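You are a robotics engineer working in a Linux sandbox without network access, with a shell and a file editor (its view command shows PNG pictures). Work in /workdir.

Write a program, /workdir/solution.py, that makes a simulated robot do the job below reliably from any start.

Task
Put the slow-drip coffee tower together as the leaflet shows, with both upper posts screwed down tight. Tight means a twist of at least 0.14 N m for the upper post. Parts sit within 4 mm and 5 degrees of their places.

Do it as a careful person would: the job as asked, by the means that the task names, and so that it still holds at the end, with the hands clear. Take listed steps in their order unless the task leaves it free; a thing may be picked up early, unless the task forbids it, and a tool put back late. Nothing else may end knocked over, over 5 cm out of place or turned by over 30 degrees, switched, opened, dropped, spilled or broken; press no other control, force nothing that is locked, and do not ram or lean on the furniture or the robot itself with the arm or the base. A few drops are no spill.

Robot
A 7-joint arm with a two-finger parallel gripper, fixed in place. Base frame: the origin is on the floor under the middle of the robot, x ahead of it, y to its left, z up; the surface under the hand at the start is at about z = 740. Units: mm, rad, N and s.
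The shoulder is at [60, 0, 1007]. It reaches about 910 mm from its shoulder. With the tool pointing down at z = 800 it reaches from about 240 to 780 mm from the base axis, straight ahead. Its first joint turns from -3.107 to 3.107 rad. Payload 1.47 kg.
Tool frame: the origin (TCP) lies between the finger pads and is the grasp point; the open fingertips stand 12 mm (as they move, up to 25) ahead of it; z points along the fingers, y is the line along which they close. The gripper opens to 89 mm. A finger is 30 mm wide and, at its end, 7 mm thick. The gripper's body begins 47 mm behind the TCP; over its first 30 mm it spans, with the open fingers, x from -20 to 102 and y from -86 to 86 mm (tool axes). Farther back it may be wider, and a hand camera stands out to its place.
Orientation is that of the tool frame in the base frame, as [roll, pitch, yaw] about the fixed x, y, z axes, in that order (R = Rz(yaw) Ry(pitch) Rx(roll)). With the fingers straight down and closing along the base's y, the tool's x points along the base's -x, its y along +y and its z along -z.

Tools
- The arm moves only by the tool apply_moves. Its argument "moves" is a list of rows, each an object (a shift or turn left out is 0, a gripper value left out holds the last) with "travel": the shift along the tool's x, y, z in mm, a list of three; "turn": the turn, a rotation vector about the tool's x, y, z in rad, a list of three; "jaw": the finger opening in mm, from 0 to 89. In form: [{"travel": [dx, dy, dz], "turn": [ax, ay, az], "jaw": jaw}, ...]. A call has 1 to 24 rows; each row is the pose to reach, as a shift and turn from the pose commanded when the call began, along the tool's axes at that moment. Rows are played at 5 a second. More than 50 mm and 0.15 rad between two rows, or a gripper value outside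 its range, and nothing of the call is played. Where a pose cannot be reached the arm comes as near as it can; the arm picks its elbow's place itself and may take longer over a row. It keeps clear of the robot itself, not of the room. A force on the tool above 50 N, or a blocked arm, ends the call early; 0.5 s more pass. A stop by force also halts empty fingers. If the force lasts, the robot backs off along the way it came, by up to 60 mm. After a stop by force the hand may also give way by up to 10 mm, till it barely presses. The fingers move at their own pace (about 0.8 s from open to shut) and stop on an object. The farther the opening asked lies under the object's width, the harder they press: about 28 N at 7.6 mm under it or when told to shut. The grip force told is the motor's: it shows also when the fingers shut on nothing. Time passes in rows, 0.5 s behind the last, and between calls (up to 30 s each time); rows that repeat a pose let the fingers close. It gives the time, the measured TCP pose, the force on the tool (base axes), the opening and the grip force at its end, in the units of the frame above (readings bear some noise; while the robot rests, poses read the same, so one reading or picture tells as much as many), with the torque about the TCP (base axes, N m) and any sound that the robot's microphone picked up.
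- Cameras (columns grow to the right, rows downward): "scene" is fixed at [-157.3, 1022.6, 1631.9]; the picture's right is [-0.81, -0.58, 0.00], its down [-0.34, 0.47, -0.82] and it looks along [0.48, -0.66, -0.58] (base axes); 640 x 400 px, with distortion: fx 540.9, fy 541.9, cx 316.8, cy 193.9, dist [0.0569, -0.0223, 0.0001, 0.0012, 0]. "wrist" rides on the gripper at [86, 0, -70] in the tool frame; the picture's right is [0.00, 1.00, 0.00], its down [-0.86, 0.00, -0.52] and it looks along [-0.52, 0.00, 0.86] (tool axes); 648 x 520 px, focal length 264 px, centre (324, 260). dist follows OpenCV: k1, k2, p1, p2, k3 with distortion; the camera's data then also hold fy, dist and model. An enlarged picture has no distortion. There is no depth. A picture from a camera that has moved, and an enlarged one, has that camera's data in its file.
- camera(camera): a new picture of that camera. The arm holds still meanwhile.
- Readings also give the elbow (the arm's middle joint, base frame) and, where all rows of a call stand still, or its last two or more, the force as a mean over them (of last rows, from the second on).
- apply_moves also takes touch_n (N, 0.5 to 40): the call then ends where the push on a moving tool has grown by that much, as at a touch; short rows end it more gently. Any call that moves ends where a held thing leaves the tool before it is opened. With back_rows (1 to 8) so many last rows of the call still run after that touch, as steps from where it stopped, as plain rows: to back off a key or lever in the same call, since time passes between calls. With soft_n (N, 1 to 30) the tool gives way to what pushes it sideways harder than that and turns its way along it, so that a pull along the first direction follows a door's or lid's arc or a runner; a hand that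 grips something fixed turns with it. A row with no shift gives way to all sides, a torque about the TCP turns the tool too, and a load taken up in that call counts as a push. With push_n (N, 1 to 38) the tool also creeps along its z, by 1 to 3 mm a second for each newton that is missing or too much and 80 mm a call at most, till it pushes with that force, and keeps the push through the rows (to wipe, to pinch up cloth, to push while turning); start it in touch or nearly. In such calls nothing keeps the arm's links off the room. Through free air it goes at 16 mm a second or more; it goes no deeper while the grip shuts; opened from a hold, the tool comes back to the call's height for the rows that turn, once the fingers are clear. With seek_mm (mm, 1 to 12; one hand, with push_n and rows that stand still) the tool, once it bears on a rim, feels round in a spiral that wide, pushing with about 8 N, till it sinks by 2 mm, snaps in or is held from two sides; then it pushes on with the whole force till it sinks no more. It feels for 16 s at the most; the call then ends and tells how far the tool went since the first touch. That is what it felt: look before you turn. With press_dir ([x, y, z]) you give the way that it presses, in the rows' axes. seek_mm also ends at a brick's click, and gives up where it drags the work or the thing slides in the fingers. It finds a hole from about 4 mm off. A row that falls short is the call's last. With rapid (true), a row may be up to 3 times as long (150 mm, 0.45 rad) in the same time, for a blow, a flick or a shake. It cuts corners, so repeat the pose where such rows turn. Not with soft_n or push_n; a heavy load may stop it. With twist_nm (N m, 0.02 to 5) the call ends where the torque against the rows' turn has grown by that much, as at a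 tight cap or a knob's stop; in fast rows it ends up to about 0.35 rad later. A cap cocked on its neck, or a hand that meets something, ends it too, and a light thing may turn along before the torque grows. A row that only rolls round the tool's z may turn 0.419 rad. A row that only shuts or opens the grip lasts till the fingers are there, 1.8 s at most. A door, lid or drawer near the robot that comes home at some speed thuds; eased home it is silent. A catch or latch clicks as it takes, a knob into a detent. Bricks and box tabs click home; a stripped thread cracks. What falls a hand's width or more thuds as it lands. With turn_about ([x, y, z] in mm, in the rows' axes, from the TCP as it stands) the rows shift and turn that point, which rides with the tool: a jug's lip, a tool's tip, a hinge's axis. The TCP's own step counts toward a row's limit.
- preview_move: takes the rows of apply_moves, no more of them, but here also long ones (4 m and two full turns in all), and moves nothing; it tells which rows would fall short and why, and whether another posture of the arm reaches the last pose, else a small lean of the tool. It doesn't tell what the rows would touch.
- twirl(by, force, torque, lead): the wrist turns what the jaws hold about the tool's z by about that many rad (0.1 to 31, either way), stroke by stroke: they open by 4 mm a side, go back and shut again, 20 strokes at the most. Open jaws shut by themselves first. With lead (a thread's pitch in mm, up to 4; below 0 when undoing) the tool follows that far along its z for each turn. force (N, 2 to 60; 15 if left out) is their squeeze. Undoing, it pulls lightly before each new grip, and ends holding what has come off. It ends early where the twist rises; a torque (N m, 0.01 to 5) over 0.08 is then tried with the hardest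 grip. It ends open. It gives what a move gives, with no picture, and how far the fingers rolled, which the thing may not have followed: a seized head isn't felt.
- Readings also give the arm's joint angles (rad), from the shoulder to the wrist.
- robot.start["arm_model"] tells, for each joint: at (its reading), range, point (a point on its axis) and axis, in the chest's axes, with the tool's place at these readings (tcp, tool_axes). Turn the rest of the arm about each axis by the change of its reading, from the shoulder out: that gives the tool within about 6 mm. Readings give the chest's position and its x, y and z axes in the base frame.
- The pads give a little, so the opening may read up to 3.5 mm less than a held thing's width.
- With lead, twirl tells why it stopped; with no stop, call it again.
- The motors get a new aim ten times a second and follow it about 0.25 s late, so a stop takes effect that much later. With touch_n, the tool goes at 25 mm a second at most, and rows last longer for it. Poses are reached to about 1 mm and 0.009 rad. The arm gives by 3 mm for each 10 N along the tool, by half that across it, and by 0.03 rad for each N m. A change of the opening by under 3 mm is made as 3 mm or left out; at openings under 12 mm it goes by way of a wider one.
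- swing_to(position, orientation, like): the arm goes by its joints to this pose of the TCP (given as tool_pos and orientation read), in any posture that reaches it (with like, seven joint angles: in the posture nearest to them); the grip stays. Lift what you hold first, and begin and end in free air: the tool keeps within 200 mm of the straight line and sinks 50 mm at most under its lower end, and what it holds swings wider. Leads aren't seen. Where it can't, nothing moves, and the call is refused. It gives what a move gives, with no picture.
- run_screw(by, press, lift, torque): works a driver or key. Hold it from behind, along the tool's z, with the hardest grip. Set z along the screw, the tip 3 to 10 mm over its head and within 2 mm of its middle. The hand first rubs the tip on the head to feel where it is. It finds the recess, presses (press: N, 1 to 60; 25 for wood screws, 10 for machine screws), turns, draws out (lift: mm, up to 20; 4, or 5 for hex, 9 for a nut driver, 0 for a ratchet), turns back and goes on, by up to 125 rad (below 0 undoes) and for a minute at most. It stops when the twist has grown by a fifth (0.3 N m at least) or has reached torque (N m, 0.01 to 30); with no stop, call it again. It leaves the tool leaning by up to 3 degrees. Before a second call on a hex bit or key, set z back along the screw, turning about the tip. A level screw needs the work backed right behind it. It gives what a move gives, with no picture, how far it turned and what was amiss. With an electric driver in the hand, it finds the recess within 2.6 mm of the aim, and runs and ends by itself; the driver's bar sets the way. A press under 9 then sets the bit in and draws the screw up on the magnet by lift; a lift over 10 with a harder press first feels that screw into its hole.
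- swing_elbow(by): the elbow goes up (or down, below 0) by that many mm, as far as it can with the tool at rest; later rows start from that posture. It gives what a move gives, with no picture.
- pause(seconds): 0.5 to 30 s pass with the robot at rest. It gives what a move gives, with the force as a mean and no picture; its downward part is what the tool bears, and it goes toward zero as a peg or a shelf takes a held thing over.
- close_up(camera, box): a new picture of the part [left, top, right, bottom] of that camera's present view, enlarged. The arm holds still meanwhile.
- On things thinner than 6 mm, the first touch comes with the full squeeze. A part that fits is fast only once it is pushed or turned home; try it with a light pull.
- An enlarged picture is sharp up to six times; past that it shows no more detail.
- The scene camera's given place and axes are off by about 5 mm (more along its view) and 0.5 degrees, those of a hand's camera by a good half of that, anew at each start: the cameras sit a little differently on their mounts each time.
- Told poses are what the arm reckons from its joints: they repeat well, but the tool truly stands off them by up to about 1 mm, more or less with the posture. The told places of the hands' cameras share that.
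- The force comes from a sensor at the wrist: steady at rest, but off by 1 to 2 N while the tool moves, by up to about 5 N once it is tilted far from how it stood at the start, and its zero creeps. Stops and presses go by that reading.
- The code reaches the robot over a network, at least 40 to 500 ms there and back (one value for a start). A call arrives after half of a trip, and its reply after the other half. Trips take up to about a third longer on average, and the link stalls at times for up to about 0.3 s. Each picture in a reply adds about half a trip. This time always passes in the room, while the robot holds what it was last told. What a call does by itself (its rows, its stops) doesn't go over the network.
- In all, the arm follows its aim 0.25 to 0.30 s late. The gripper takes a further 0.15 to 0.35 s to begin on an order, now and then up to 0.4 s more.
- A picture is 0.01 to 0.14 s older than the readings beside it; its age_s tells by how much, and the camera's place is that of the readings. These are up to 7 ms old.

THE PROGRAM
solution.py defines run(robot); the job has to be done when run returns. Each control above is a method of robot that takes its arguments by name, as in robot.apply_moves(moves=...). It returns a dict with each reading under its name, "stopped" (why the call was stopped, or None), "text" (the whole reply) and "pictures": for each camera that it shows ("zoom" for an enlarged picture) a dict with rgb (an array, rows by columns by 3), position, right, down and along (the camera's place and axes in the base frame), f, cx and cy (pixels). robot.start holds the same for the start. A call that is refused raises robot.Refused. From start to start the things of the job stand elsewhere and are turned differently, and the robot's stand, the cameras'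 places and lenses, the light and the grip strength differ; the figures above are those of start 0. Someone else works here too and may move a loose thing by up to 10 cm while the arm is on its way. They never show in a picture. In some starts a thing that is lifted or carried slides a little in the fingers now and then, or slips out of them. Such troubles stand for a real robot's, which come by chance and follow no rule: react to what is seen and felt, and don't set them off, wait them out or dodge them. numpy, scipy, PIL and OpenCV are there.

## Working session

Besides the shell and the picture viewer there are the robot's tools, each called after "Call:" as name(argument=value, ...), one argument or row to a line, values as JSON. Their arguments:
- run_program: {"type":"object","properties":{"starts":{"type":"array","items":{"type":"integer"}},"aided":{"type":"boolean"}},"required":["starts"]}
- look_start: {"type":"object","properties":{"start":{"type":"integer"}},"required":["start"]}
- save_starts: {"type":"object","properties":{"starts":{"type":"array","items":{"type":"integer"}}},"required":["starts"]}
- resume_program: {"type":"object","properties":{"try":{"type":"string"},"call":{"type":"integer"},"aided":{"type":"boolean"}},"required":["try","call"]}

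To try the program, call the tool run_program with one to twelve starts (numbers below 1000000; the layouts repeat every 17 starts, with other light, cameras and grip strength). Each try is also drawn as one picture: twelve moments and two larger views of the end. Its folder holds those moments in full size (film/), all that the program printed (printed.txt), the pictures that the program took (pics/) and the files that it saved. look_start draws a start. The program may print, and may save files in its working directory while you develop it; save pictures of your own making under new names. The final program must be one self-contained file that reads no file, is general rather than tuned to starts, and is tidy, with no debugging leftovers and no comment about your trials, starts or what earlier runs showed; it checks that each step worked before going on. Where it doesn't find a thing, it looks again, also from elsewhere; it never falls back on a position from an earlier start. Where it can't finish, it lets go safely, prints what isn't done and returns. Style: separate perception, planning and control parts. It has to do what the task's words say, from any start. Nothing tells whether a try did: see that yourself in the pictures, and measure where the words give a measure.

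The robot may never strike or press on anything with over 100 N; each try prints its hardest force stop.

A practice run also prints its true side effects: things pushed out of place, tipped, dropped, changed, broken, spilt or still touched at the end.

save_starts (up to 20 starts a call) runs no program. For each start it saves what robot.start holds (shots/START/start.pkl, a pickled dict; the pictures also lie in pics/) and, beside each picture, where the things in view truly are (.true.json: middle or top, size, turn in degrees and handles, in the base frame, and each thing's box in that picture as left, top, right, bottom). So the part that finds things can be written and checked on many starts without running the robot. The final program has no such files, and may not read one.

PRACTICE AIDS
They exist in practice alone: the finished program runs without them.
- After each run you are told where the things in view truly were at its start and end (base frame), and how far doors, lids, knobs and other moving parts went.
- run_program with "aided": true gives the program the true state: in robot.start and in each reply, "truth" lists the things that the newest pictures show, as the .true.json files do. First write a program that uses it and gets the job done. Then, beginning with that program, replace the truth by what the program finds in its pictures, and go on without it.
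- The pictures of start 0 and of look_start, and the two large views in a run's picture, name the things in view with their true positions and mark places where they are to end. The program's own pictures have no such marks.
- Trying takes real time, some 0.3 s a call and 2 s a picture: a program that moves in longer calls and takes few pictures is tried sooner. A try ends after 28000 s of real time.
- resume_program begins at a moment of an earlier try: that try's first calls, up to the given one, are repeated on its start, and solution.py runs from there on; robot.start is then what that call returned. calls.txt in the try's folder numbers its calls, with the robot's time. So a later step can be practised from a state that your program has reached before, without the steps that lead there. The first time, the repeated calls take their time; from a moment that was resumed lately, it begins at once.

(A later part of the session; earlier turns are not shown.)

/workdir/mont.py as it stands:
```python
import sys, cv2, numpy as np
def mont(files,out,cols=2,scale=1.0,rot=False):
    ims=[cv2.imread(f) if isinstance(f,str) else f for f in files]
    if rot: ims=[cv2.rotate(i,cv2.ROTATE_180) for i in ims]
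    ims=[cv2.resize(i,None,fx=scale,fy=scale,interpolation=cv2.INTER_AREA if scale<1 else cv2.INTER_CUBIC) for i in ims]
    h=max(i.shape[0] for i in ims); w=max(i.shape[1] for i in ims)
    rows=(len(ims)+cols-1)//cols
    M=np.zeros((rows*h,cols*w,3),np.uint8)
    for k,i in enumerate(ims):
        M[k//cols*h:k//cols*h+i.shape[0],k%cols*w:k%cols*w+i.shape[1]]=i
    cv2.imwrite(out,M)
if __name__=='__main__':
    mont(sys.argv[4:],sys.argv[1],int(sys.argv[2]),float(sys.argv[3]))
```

View /workdir/tmp/a.png

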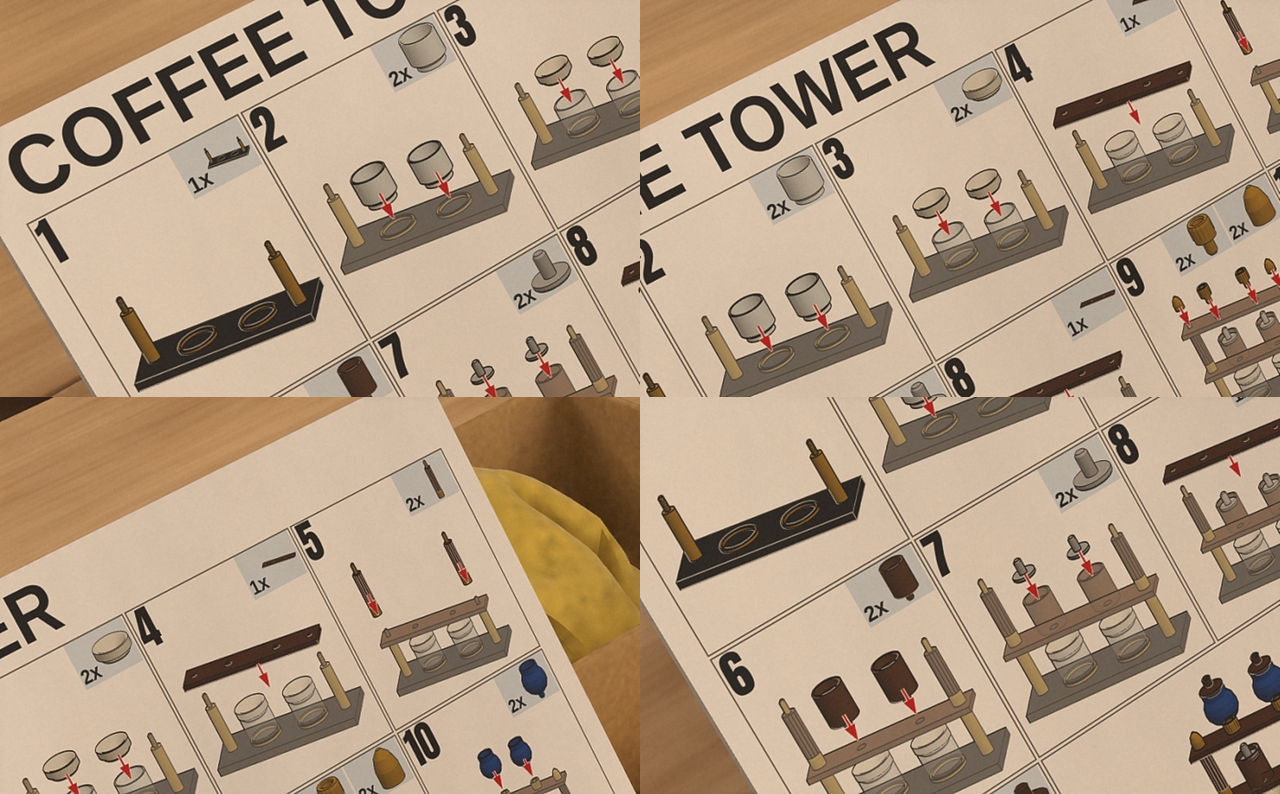

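View /workdir/tmp/b.png

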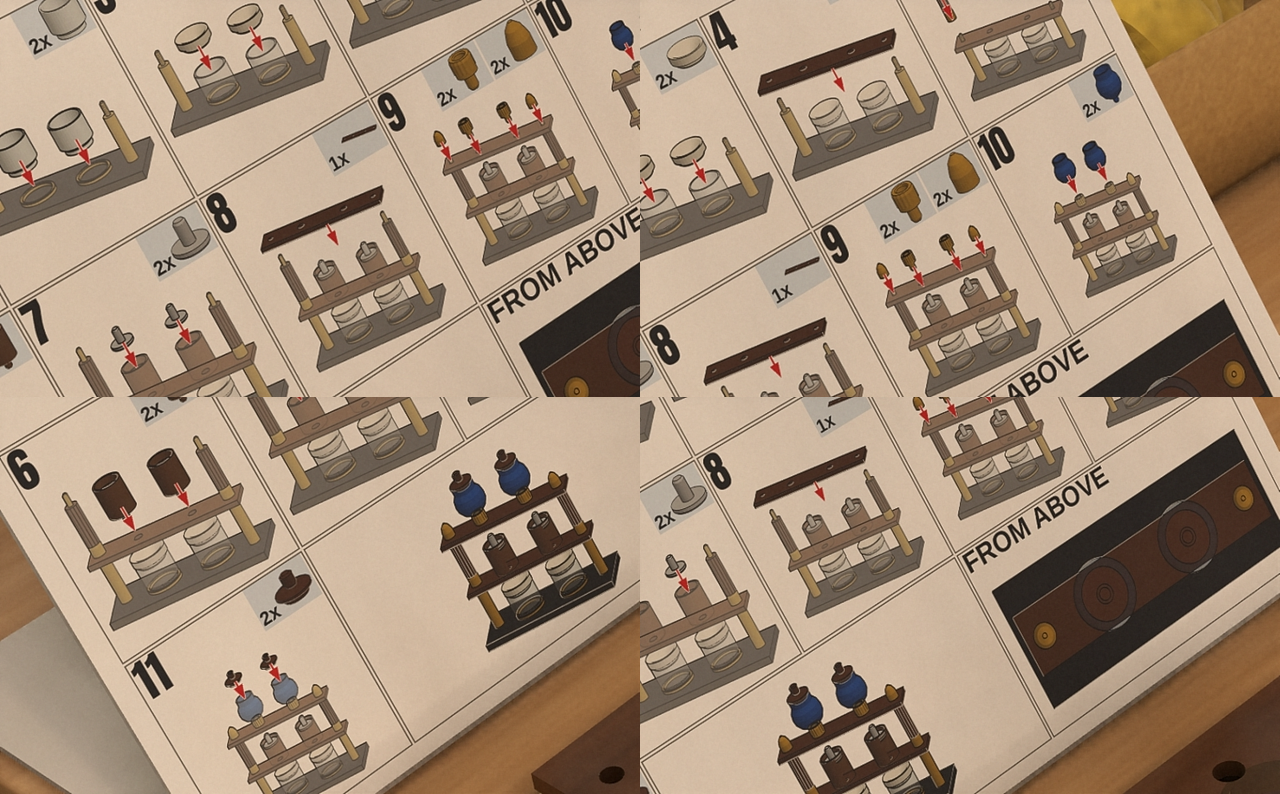

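View /workdir/tmp/c.png

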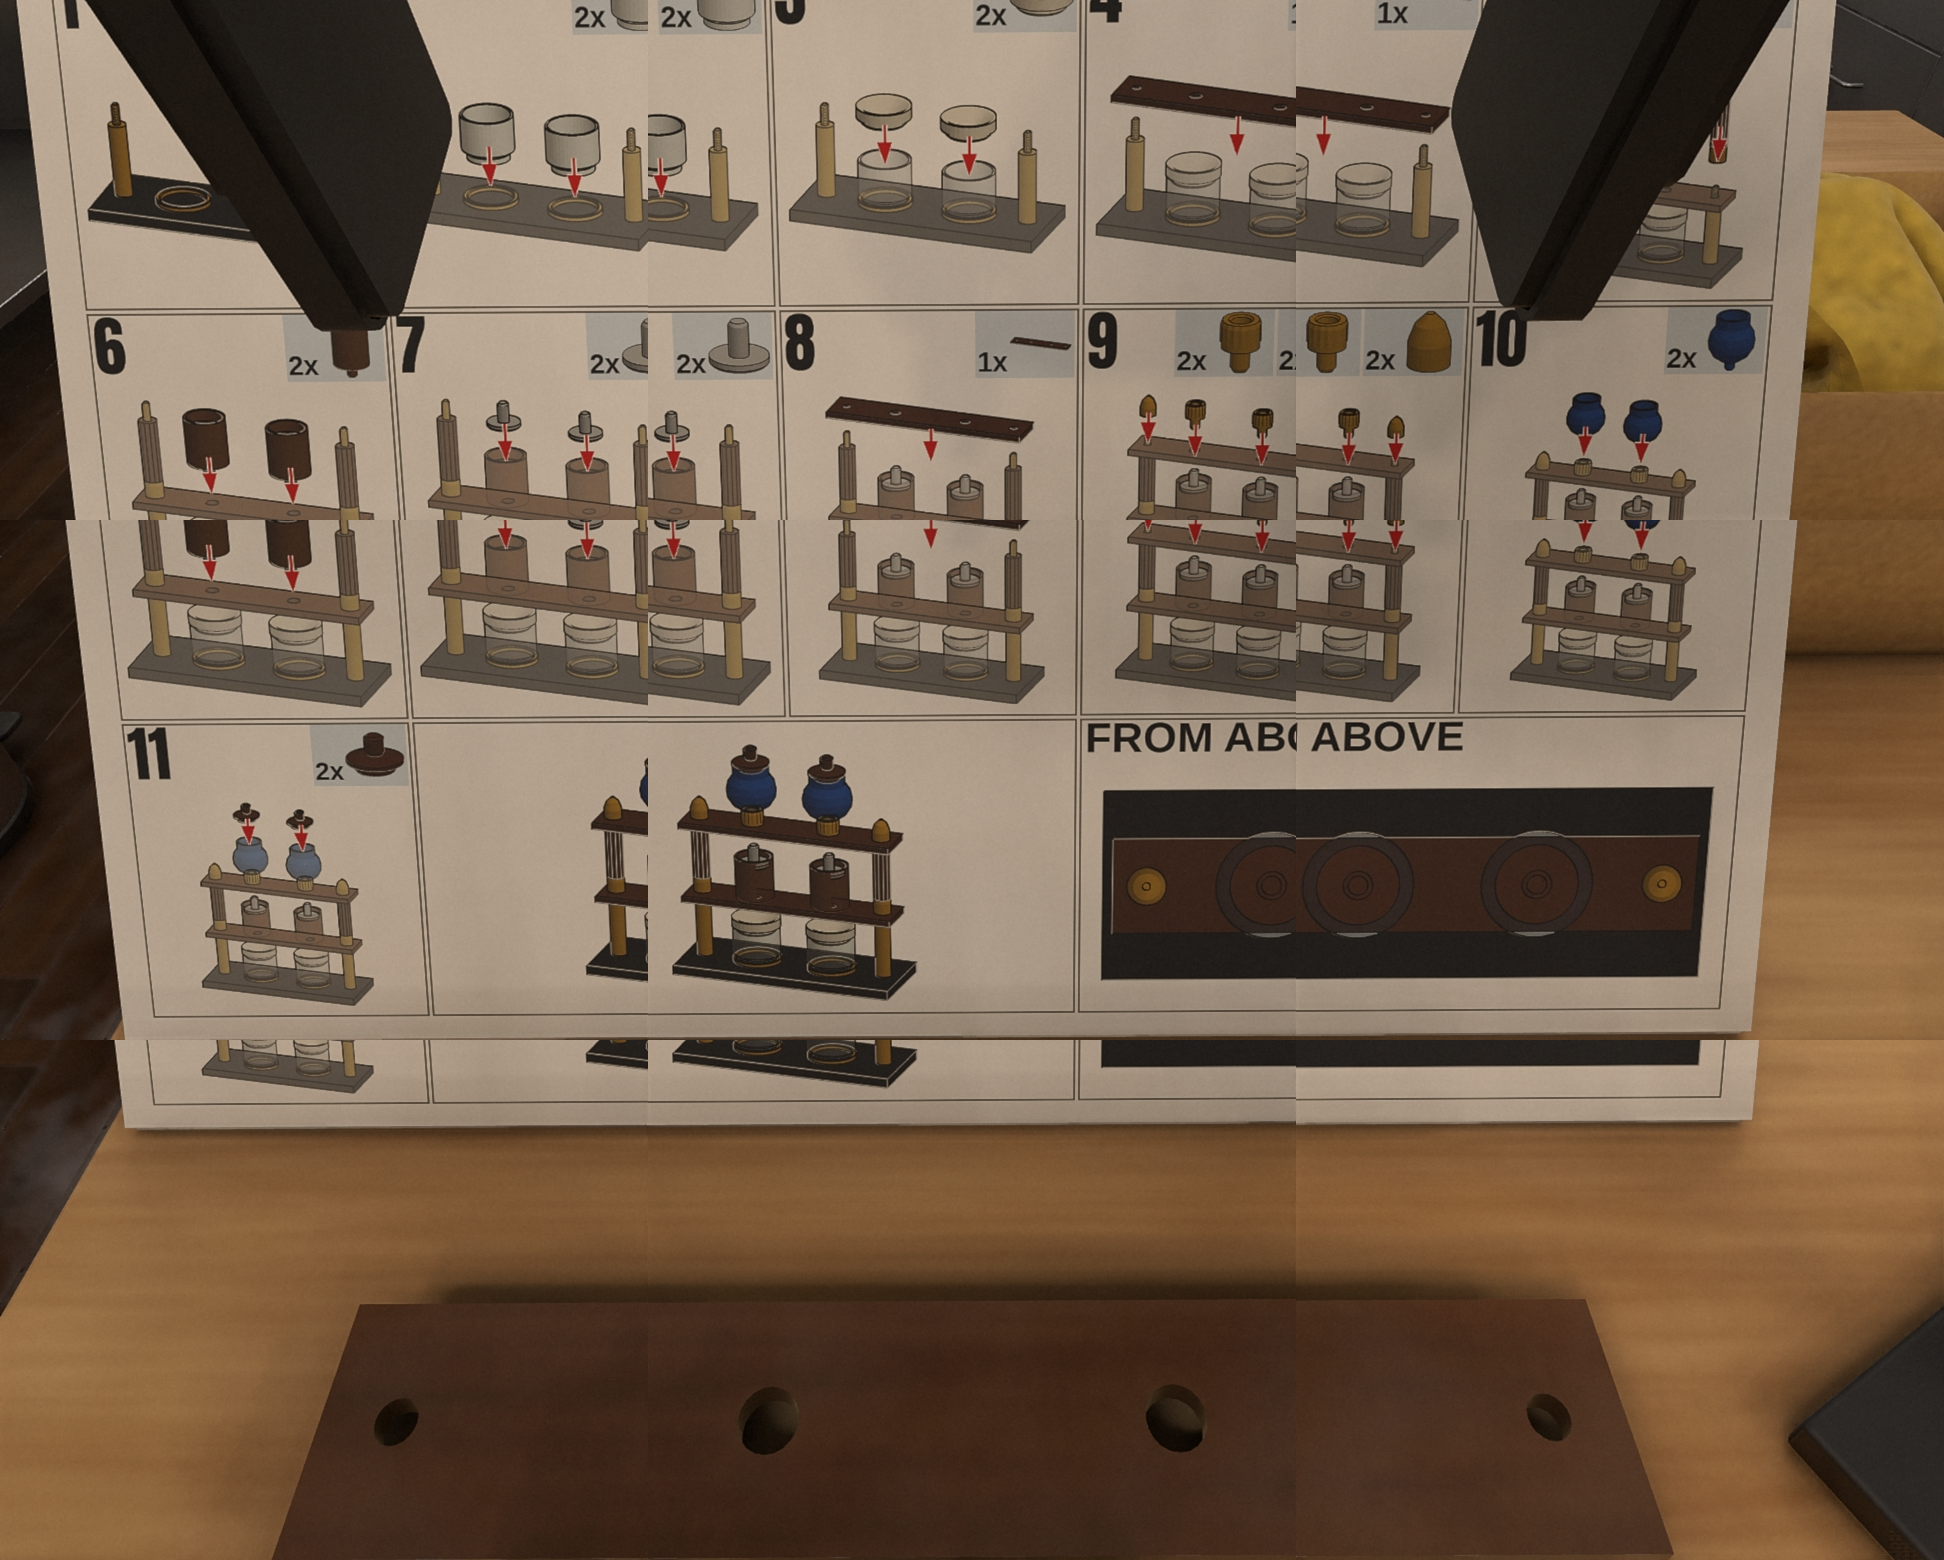

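```bash
cd /workdir && python3 -c "
import json,pickle,cv2
from mont import mont
for s in range(17):
    seen={}
    for c in ('scene','wrist'):
        for t in json.load(open(f'shots/{s}/pics/000_{c}.true.json'))['things']:
            seen[(t['name'],tuple(t['centre']))]=t
    d=pickle.load(open(f'shots/{s}/start.pkl','rb'))
    print('---',s,len(seen),d['tool_pos'],d['orientation'],d['chest position'],d['pictures']['scene']['position'],d['pictures']['wrist']['f'],[k for k in d['pictures']['wrist']])
    for k,t in sorted(seen.items()):
        if t['tilt']>0 or t['name'] in('tower base','tower shelf'): print('   ',t['name'],t['centre'],t['yaw'],t['tilt'],t['foot_top_z'])
    cv2.imwrite(f'tmp/s{s}.png',d['pictures']['scene']['rgb'][...,::-1])
    cv2.imwrite(f'tmp/w{s}.png',d['pictures']['wrist']['rgb'][...,::-1])
mont([f'tmp/s{s}.png' for s in range(9)],'tmp/a.png',3)
mont([f'tmp/s{s}.png' for s in range(9,17)],'tmp/b.png',3)
mont([f'tmp/w{s}.png' for s in range(9)],'tmp/c.png',3)
mont([f'tmp/w{s}.png' for s in range(9,17)],'tmp/d.png',3)
"
```

```text
--- 0 16 [416.9, 39.2, 1090.9] [3.141, 0.0, 3.14] [-0.1, -0.1, 1006.9] [-157.3 1022.6 1631.9] 263.8 ['position', 'right', 'down', 'along', 'f', 'cx', 'cy', 'age_s', 'rgb']
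    tower base [522.0, 74.0, 793.0] -152.0 0 [740.0, 846.0]
    tower shelf [610.0, 350.0, 762.0] -90.0 0 [758.0, 766.0]
    water globe [499.0, -94.0, 766.0] 63.0 83 [727.0, 805.0]
--- 1 16 [474.5, 244.7, 1107.6] [3.141, 0.0, -3.141] [0.1, -0.0, 1007.0] [-652.5  863.4 1783.3] 263.8 ['position', 'right', 'down', 'along', 'f', 'cx', 'cy', 'age_s', 'rgb']
    post finial [12.0, 725.0, 749.0] -2.0 90 [736.0, 762.0]
    tower base [411.0, 456.0, 793.0] 42.0 0 [740.0, 846.0]
    tower shelf [219.0, 714.0, 762.0] -45.0 0 [758.0, 766.0]
--- 2 16 [388.3, 204.0, 1076.1] [3.14, 0.002, 3.141] [0.1, 0.0, 1007.1] [ 226.7 -374.4 1683. ] 263.8 ['position', 'right', 'down', 'along', 'f', 'cx', 'cy', 'age_s', 'rgb']
    globe lid [443.0, 574.0, 755.0] 1.0 6 [739.0, 771.0]
    tower base [607.0, 177.0, 793.0] -27.0 0 [740.0, 846.0]
    tower shelf [710.0, 450.0, 762.0] -90.0 0 [758.0, 766.0]
--- 3 16 [479.4, -114.8, 1074.0] [3.141, -0.002, 3.141] [0.0, -0.1, 1007.1] [ 235.9  811.1 1634.2] 263.8 ['position', 'right', 'down', 'along', 'f', 'cx', 'cy', 'age_s', 'rgb']
    drip server [341.0, 309.0, 768.0] -98.0 17 [737.0, 798.0]
    drip server [374.0, -60.0, 770.0] 154.0 27 [733.0, 807.0]
    tower base [520.0, 134.0, 793.0] 11.0 0 [740.0, 846.0]
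    tower shelf [610.0, 400.0, 762.0] -90.0 0 [758.0, 766.0]
--- 4 16 [357.0, 397.0, 1091.3] [-3.142, 0.0, 3.141] [-0.0, -0.1, 1007.0] [ 666.3 -430.2 1504.3] 263.8 ['position', 'right', 'down', 'along', 'f', 'cx', 'cy', 'age_s', 'rgb']
    drip spreader [763.0, 68.0, 759.0] 152.0 27 [737.0, 780.0]
    tower base [487.0, 326.0, 793.0] -132.0 0 [740.0, 846.0]
    tower shelf [298.0, 635.0, 762.0] -47.0 0 [758.0, 766.0]
--- 5 16 [391.6, 246.4, 1092.3] [3.141, 0.0, 3.141] [-0.1, -0.0, 1007.0] [-538.1  711.8 1949.2] 263.8 ['position', 'right', 'down', 'along', 'f', 'cx', 'cy', 'age_s', 'rgb']
    drip spreader [0.0, 690.0, 760.0] 159.0 34 [736.0, 783.0]
    tower base [377.0, 433.0, 793.0] 38.0 0 [740.0, 846.0]
    tower shelf [219.0, 725.0, 762.0] -42.0 0 [758.0, 766.0]
    water globe [457.0, 338.0, 766.0] 49.0 83 [724.0, 808.0]
--- 6 16 [44.7, 431.7, 1112.1] [-3.141, 0.0, 3.142] [0.0, 0.1, 1006.8] [ 520.1 -468.9 2004. ] 263.8 ['position', 'right', 'down', 'along', 'f', 'cx', 'cy', 'age_s', 'rgb']
    tower base [455.0, 458.0, 793.0] 43.0 0 [740.0, 846.0]
    tower shelf [290.0, 714.0, 762.0] -45.0 0 [758.0, 766.0]
    water globe [396.0, 520.0, 766.0] -171.0 83 [724.0, 808.0]
--- 7 16 [415.9, -203.5, 1064.1] [-3.142, 0.0, -3.142] [-0.1, 0.2, 1007.0] [ -90.2 1092.4 1700. ] 263.8 ['position', 'right', 'down', 'along', 'f', 'cx', 'cy', 'age_s', 'rgb']
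    drip server [291.0, 319.0, 768.0] -133.0 17 [735.0, 801.0]
    drip server [316.0, -58.0, 769.0] -37.0 23 [734.0, 805.0]
    drip spreader [412.0, 539.0, 760.0] 161.0 31 [737.0, 783.0]
    drip valve [391.0, -123.0, 762.0] 60.0 90 [746.0, 777.0]
    grounds cylinder [421.0, -170.0, 771.0] 76.0 90 [744.0, 798.0]
    tower base [452.0, 143.0, 793.0] -28.0 0 [740.0, 846.0]
    tower shelf [560.0, 400.0, 762.0] -90.0 0 [758.0, 766.0]
--- 8 16 [329.2, 417.5, 1118.5] [-3.14, 0.0, -3.138] [0.2, -0.1, 1006.8] [-395.   364.8 1638.9] 263.8 ['position', 'right', 'down', 'along', 'f', 'cx', 'cy', 'age_s', 'rgb']
    server funnel [27.0, 521.0, 750.0] 3.0 4 [739.0, 762.0]
    tower base [460.0, 407.0, 793.0] -105.0 0 [740.0, 846.0]
    tower shelf [254.0, 679.0, 762.0] -45.0 0 [758.0, 766.0]
--- 9 16 [129.5, 440.4, 1035.0] [3.142, 0.0, 3.141] [0.2, 0.1, 1007.1] [-857.6  549.6 1617.8] 263.8 ['position', 'right', 'down', 'along', 'f', 'cx', 'cy', 'age_s', 'rgb']
    drip server [347.0, 142.0, 769.0] 86.0 21 [734.0, 803.0]
    globe lid [-91.0, 608.0, 759.0] -95.0 27 [733.0, 784.0]
    tower base [304.0, 388.0, 793.0] -127.0 0 [740.0, 846.0]
    tower shelf [184.0, 679.0, 762.0] -45.0 0 [758.0, 766.0]
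    water globe [446.0, 311.0, 767.0] 52.0 101 [723.0, 810.0]
--- 10 16 [93.0, 403.0, 1056.4] [3.141, 0.0, -3.14] [0.0, -0.1, 1007.0] [ 425.6 -759.2 1850.1] 263.8 ['position', 'right', 'down', 'along', 'f', 'cx', 'cy', 'age_s', 'rgb']
    drip server [200.0, 436.0, 770.0] 140.0 26 [737.0, 803.0]
    grounds cylinder [835.0, 44.0, 762.0] -142.0 91 [734.0, 789.0]
    tower base [456.0, 415.0, 793.0] -131.0 0 [740.0, 846.0]
    tower shelf [325.0, 679.0, 762.0] -45.0 0 [758.0, 766.0]
    water globe [661.0, 175.0, 777.0] -152.0 101 [736.0, 817.0]
--- 11 16 [442.1, 145.3, 1026.1] [3.141, -0.002, -3.14] [0.0, 0.1, 1006.9] [-180.7  685.4 1484. ] 263.8 ['position', 'right', 'down', 'along', 'f', 'cx', 'cy', 'age_s', 'rgb']
    drip valve [497.0, -91.0, 767.0] -24.0 1 [750.0, 784.0]
    grounds cylinder [516.0, -139.0, 774.0] 3.0 80 [737.0, 810.0]
    tower base [470.0, 111.0, 793.0] -94.0 0 [740.0, 846.0]
    tower shelf [560.0, 400.0, 762.0] -90.0 0 [758.0, 766.0]
--- 12 16 [404.5, 64.1, 1069.9] [3.138, 0.0, 3.14] [-0.0, 0.1, 1006.9] [ -48.9  880.3 1822.7] 263.8 ['position', 'right', 'down', 'along', 'f', 'cx', 'cy', 'age_s', 'rgb']
    drip server [395.0, -154.0, 768.0] -106.0 20 [736.0, 801.0]
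    server funnel [358.0, 276.0, 757.0] 169.0 24 [735.0, 778.0]
    tower base [487.0, -19.0, 793.0] 21.0 0 [740.0, 846.0]
    tower shelf [615.0, 280.0, 762.0] -92.0 0 [758.0, 766.0]
--- 13 16 [258.7, 349.3, 1131.0] [-3.142, 0.0, -3.14] [-0.1, 0.1, 1007.1] [-702.3  918.1 1677.7] 263.8 ['position', 'right', 'down', 'along', 'f', 'cx', 'cy', 'age_s', 'rgb']
    drip spreader [6.0, 699.0, 759.0] 153.0 31 [737.0, 782.0]
    globe lid [101.0, 460.0, 759.0] 131.0 28 [736.0, 782.0]
    tower base [385.0, 467.0, 793.0] -40.0 0 [740.0, 846.0]
    tower shelf [219.0, 714.0, 762.0] -45.0 0 [758.0, 766.0]
--- 14 16 [453.7, 281.7, 1037.4] [-3.142, 0.0, -3.142] [0.1, 0.1, 1007.0] [-256.4  940.2 1581. ] 263.8 ['position', 'right', 'down', 'along', 'f', 'cx', 'cy', 'age_s', 'rgb']
    drip server [298.0, 208.0, 769.0] -80.0 24 [736.0, 803.0]
    tower base [481.0, -17.0, 793.0] -149.0 0 [740.0, 846.0]
    tower shelf [560.0, 300.0, 762.0] -90.0 0 [758.0, 766.0]
--- 15 16 [420.3, 329.7, 1059.0] [-3.141, 0.0, 3.141] [-0.1, 0.2, 1007.0] [-501.3  489.5 2002.6] 263.8 ['position', 'right', 'down', 'along', 'f', 'cx', 'cy', 'age_s', 'rgb']
    drip server [409.0, 189.0, 769.0] 130.0 20 [738.0, 800.0]
    grounds cylinder [185.0, 682.0, 775.0] -157.0 79 [745.0, 804.0]
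    tower base [395.0, 422.0, 793.0] 74.0 0 [740.0, 846.0]
    tower shelf [261.0, 683.0, 762.0] -43.0 0 [758.0, 766.0]
--- 16 16 [486.8, 89.2, 1052.5] [-3.14, 0.002, -3.14] [-0.1, -0.0, 1007.1] [-383.5  659.2 1527.8] 263.8 ['position', 'right', 'down', 'along', 'f', 'cx', 'cy', 'age_s', 'rgb']
    drip server [462.0, 110.0, 769.0] -180.0 22 [734.0, 804.0]
    drip spreader [31.0, 587.0, 758.0] -15.0 23 [737.0, 780.0]
    drip spreader [752.0, 59.0, 760.0] 89.0 32 [735.0, 784.0]
    tower base [418.0, 403.0, 793.0] -138.0 0 [740.0, 846.0]
    tower shelf [290.0, 644.0, 762.0] -45.0 0 [758.0, 766.0]
```

View /workdir/tmp/a.png

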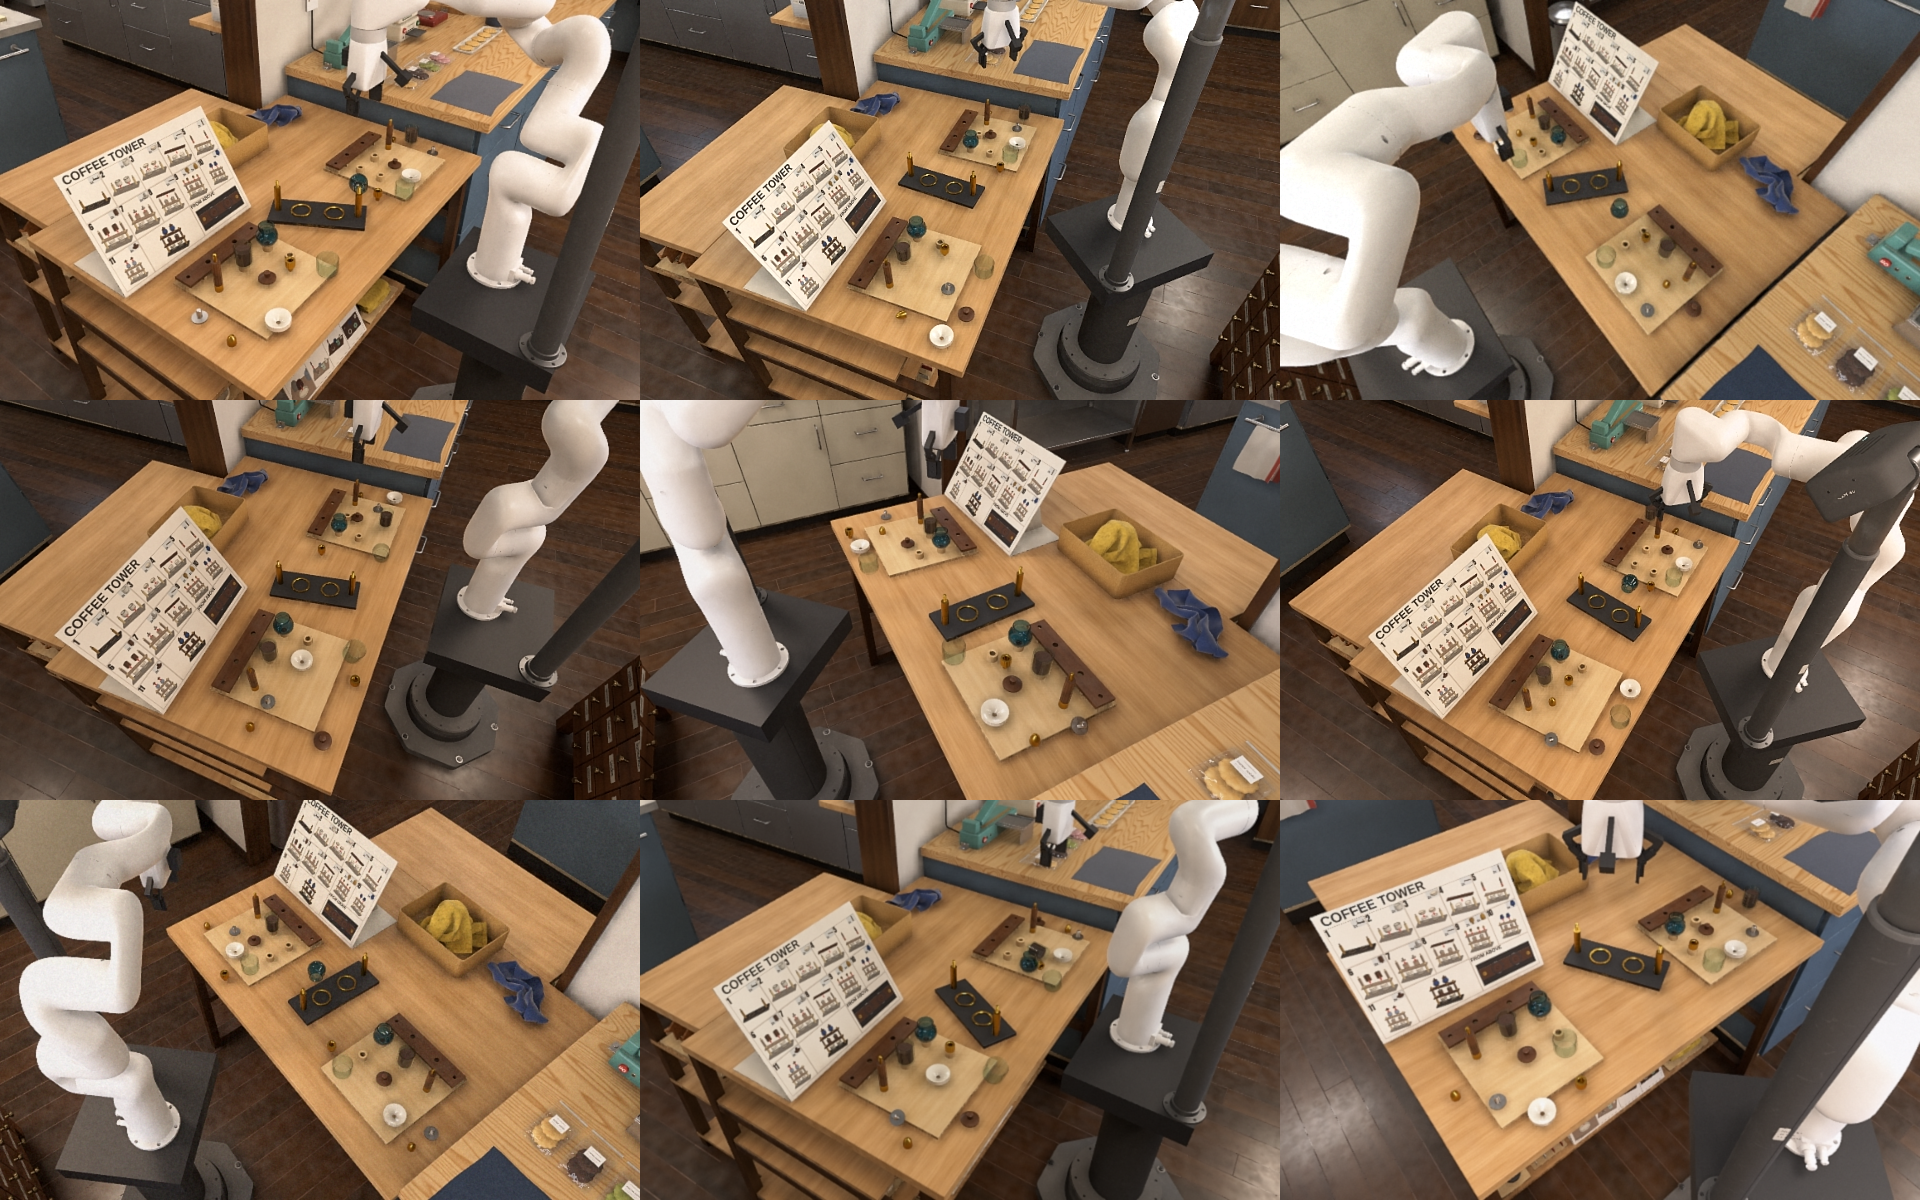

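View /workdir/tmp/c.png

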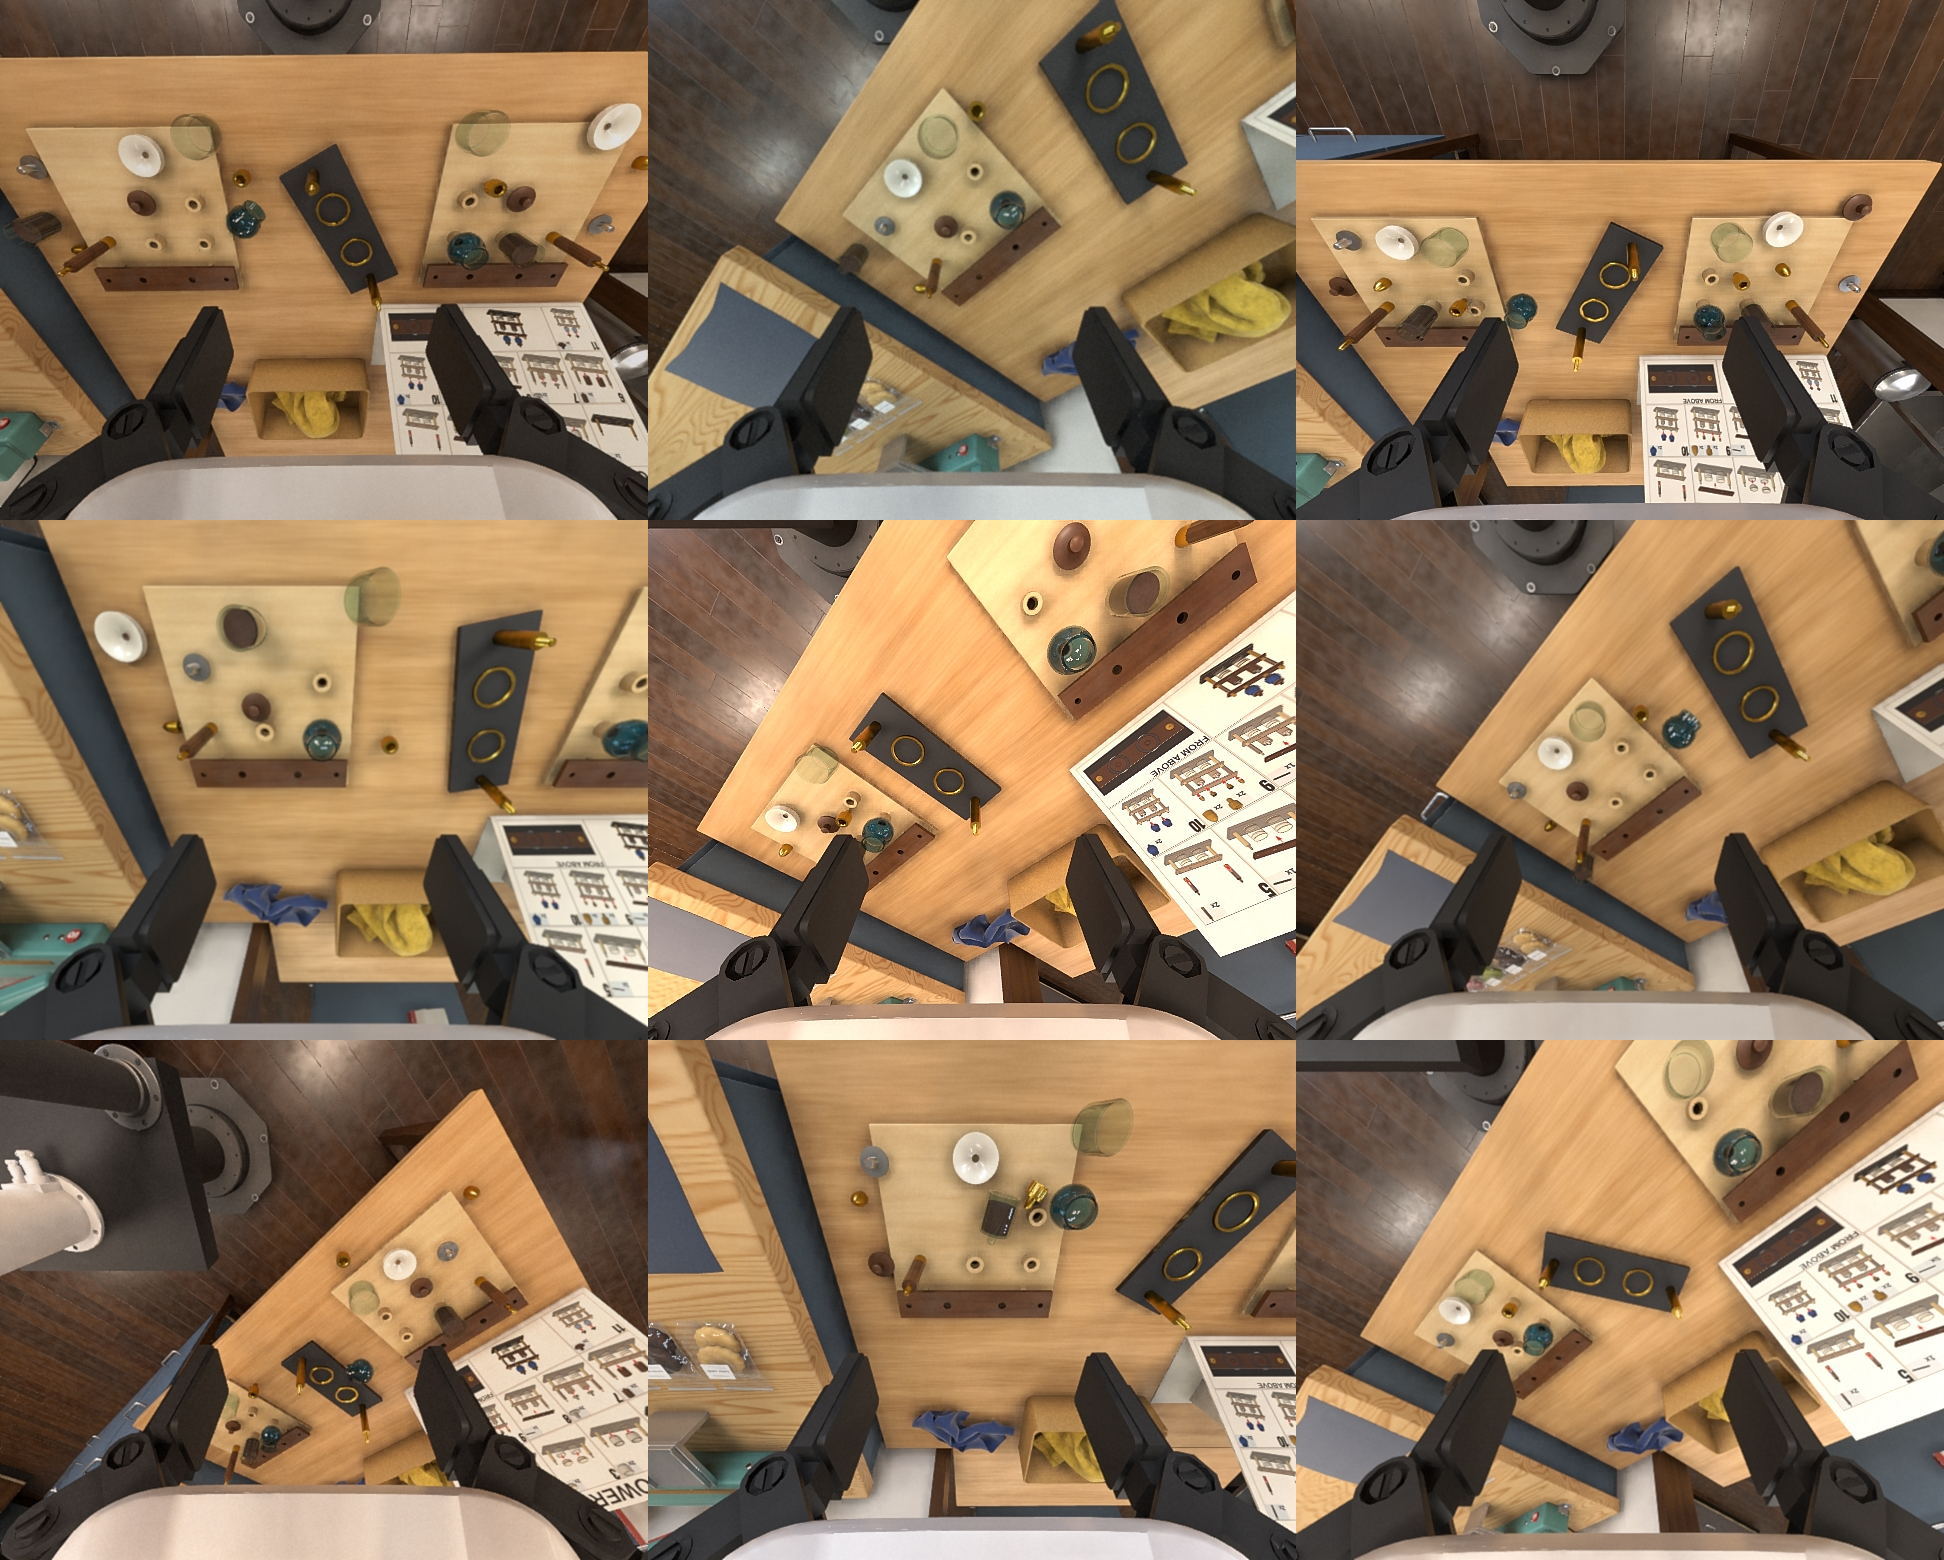

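View /workdir/tmp/d.png

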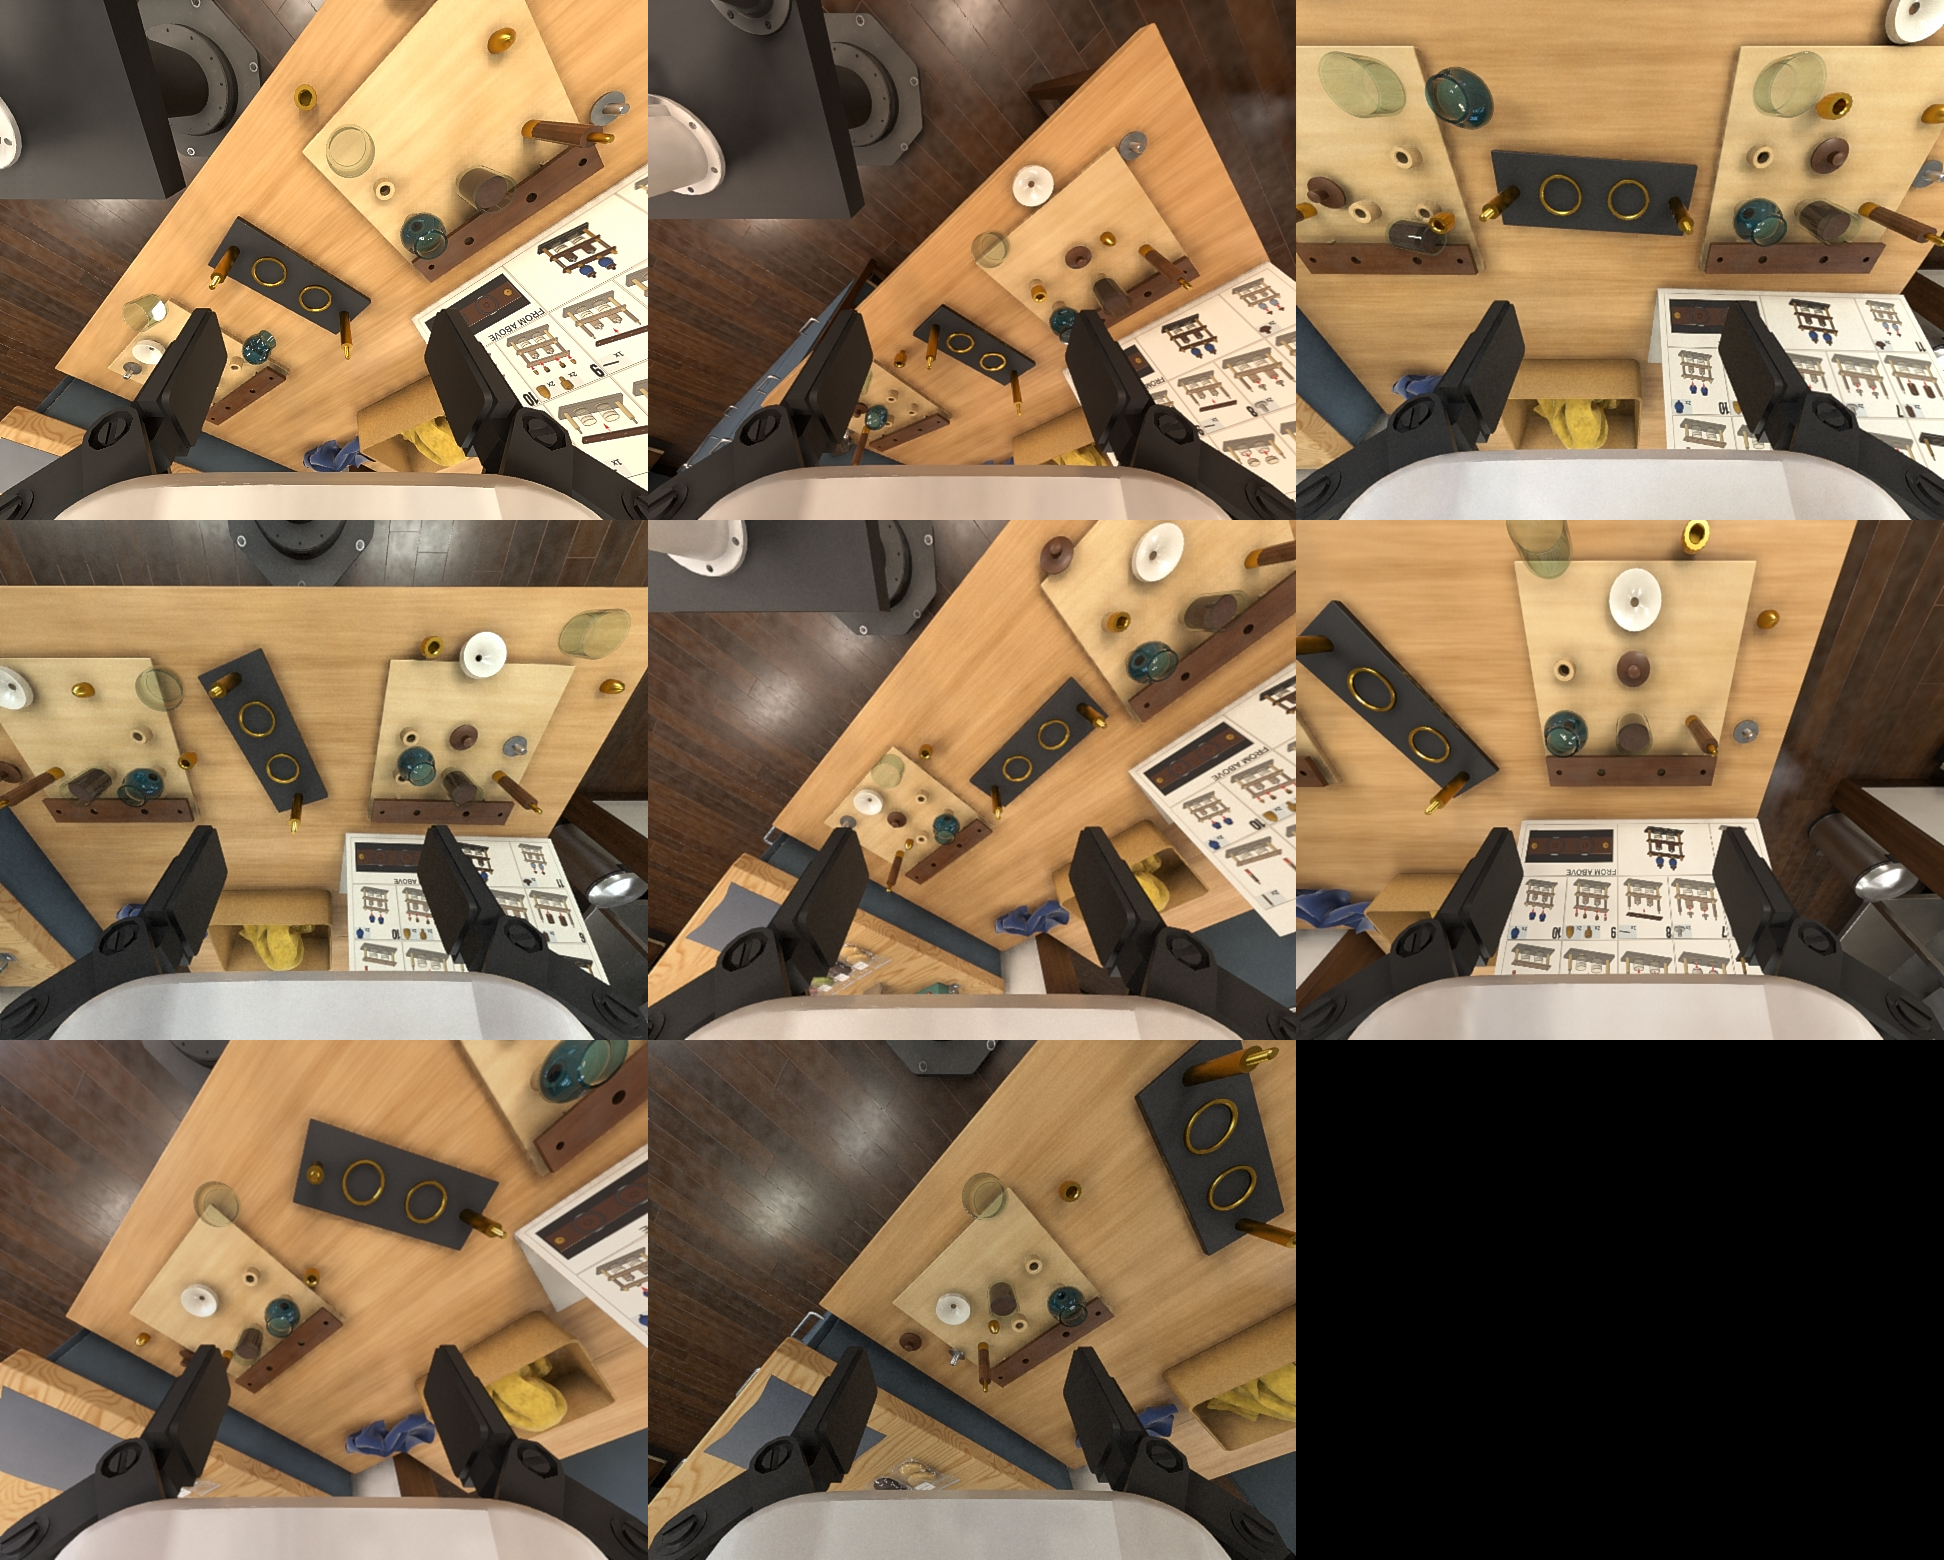

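```bash
cd /workdir && which gcc g++ cc clang; python3 -c "
import numpy,scipy,cv2;print(numpy.__version__,scipy.__version__,cv2.__version__)"; python3 -c "import torch" ; python3 -c "import numba"; python3 -c "import matplotlib"; python3 -c "import mujoco"; free -g; df -h /workdir | tail -1
cat > solution.py <<'EOF'
import numpy as np, time, json
from scipy.spatial.transform import Rotation as Rot
def run(robot):
    print([ (t['name'],t['centre']) for t in robot.start.get('truth',[])])
    print([m for m in dir(robot) if not m.startswith('_')])
    t=time.time()
    r=robot.apply_moves(moves=[{"travel":[0,0,10*i],"turn":[0,0,0],"jaw":89} for i in range(1,5)])
    print(time.time()-t, r.keys(), r['pictures'].keys(), r['text'])
    t=time.time()
    r=robot.preview_move(moves=[{"travel":[-500,0,100],"turn":[0,0,0]}])
    print(time.time()-t, r)
    t=time.time()
    r=robot.camera(camera='wrist')
    print(time.time()-t, r.keys(), r['text'])
    print([ (t['name'],t['centre']) for t in r.get('truth',[])])
    t=time.time()
    r=robot.close_up(camera='wrist',box=[200,100,400,260])
    print(time.time()-t, r.keys(), r['text'])
    t=time.time()
    r=robot.swing_to(position=[450,-250,950], orientation=[3.1416,0,3.1416])
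    print(time.time()-t, r.keys(), r['text'])
    r=robot.camera(camera='wrist')
    print([ (t['name'],t['centre']) for t in r.get('truth',[])])
    for jaw in (70,50,30,15,5,0):
        t=time.time()
        r=robot.apply_moves(moves=[{"jaw":jaw}])
        print(time.time()-t, r['time_s'], r['opening'], r['finger_force'], r['pictures'].keys())
        robot.camera(camera='wrist')
EOF
```

```text
2.3.5 1.16.1 4.12.0
               total        used        free      shared  buff/cache   available
Mem:               3           0           3           0           0           3
Swap:              0           0           0
/dev/vda        252G  1.5G   80G   2% /which: no gcc in (/usr/local/sbin:/usr/local/bin:/usr/sbin:/usr/bin:/sbin:/bin)
which: no g++ in (/usr/local/sbin:/usr/local/bin:/usr/sbin:/usr/bin:/sbin:/bin)
which: no cc in (/usr/local/sbin:/usr/local/bin:/usr/sbin:/usr/bin:/sbin:/bin)
which: no clang in (/usr/local/sbin:/usr/local/bin:/usr/sbin:/usr/bin:/sbin:/bin)
Traceback (most recent call last):
  File "<string>", line 1, in <module>
    import torch
ModuleNotFoundError: No module named 'torch'
Traceback (most recent call last):
  File "<string>", line 1, in <module>
    import numba
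ModuleNotFoundError: No module named 'numba'
Traceback (most recent call last):
  File "<string>", line 1, in <module>
    import matplotlib
ModuleNotFoundError: No module named 'matplotlib'
```

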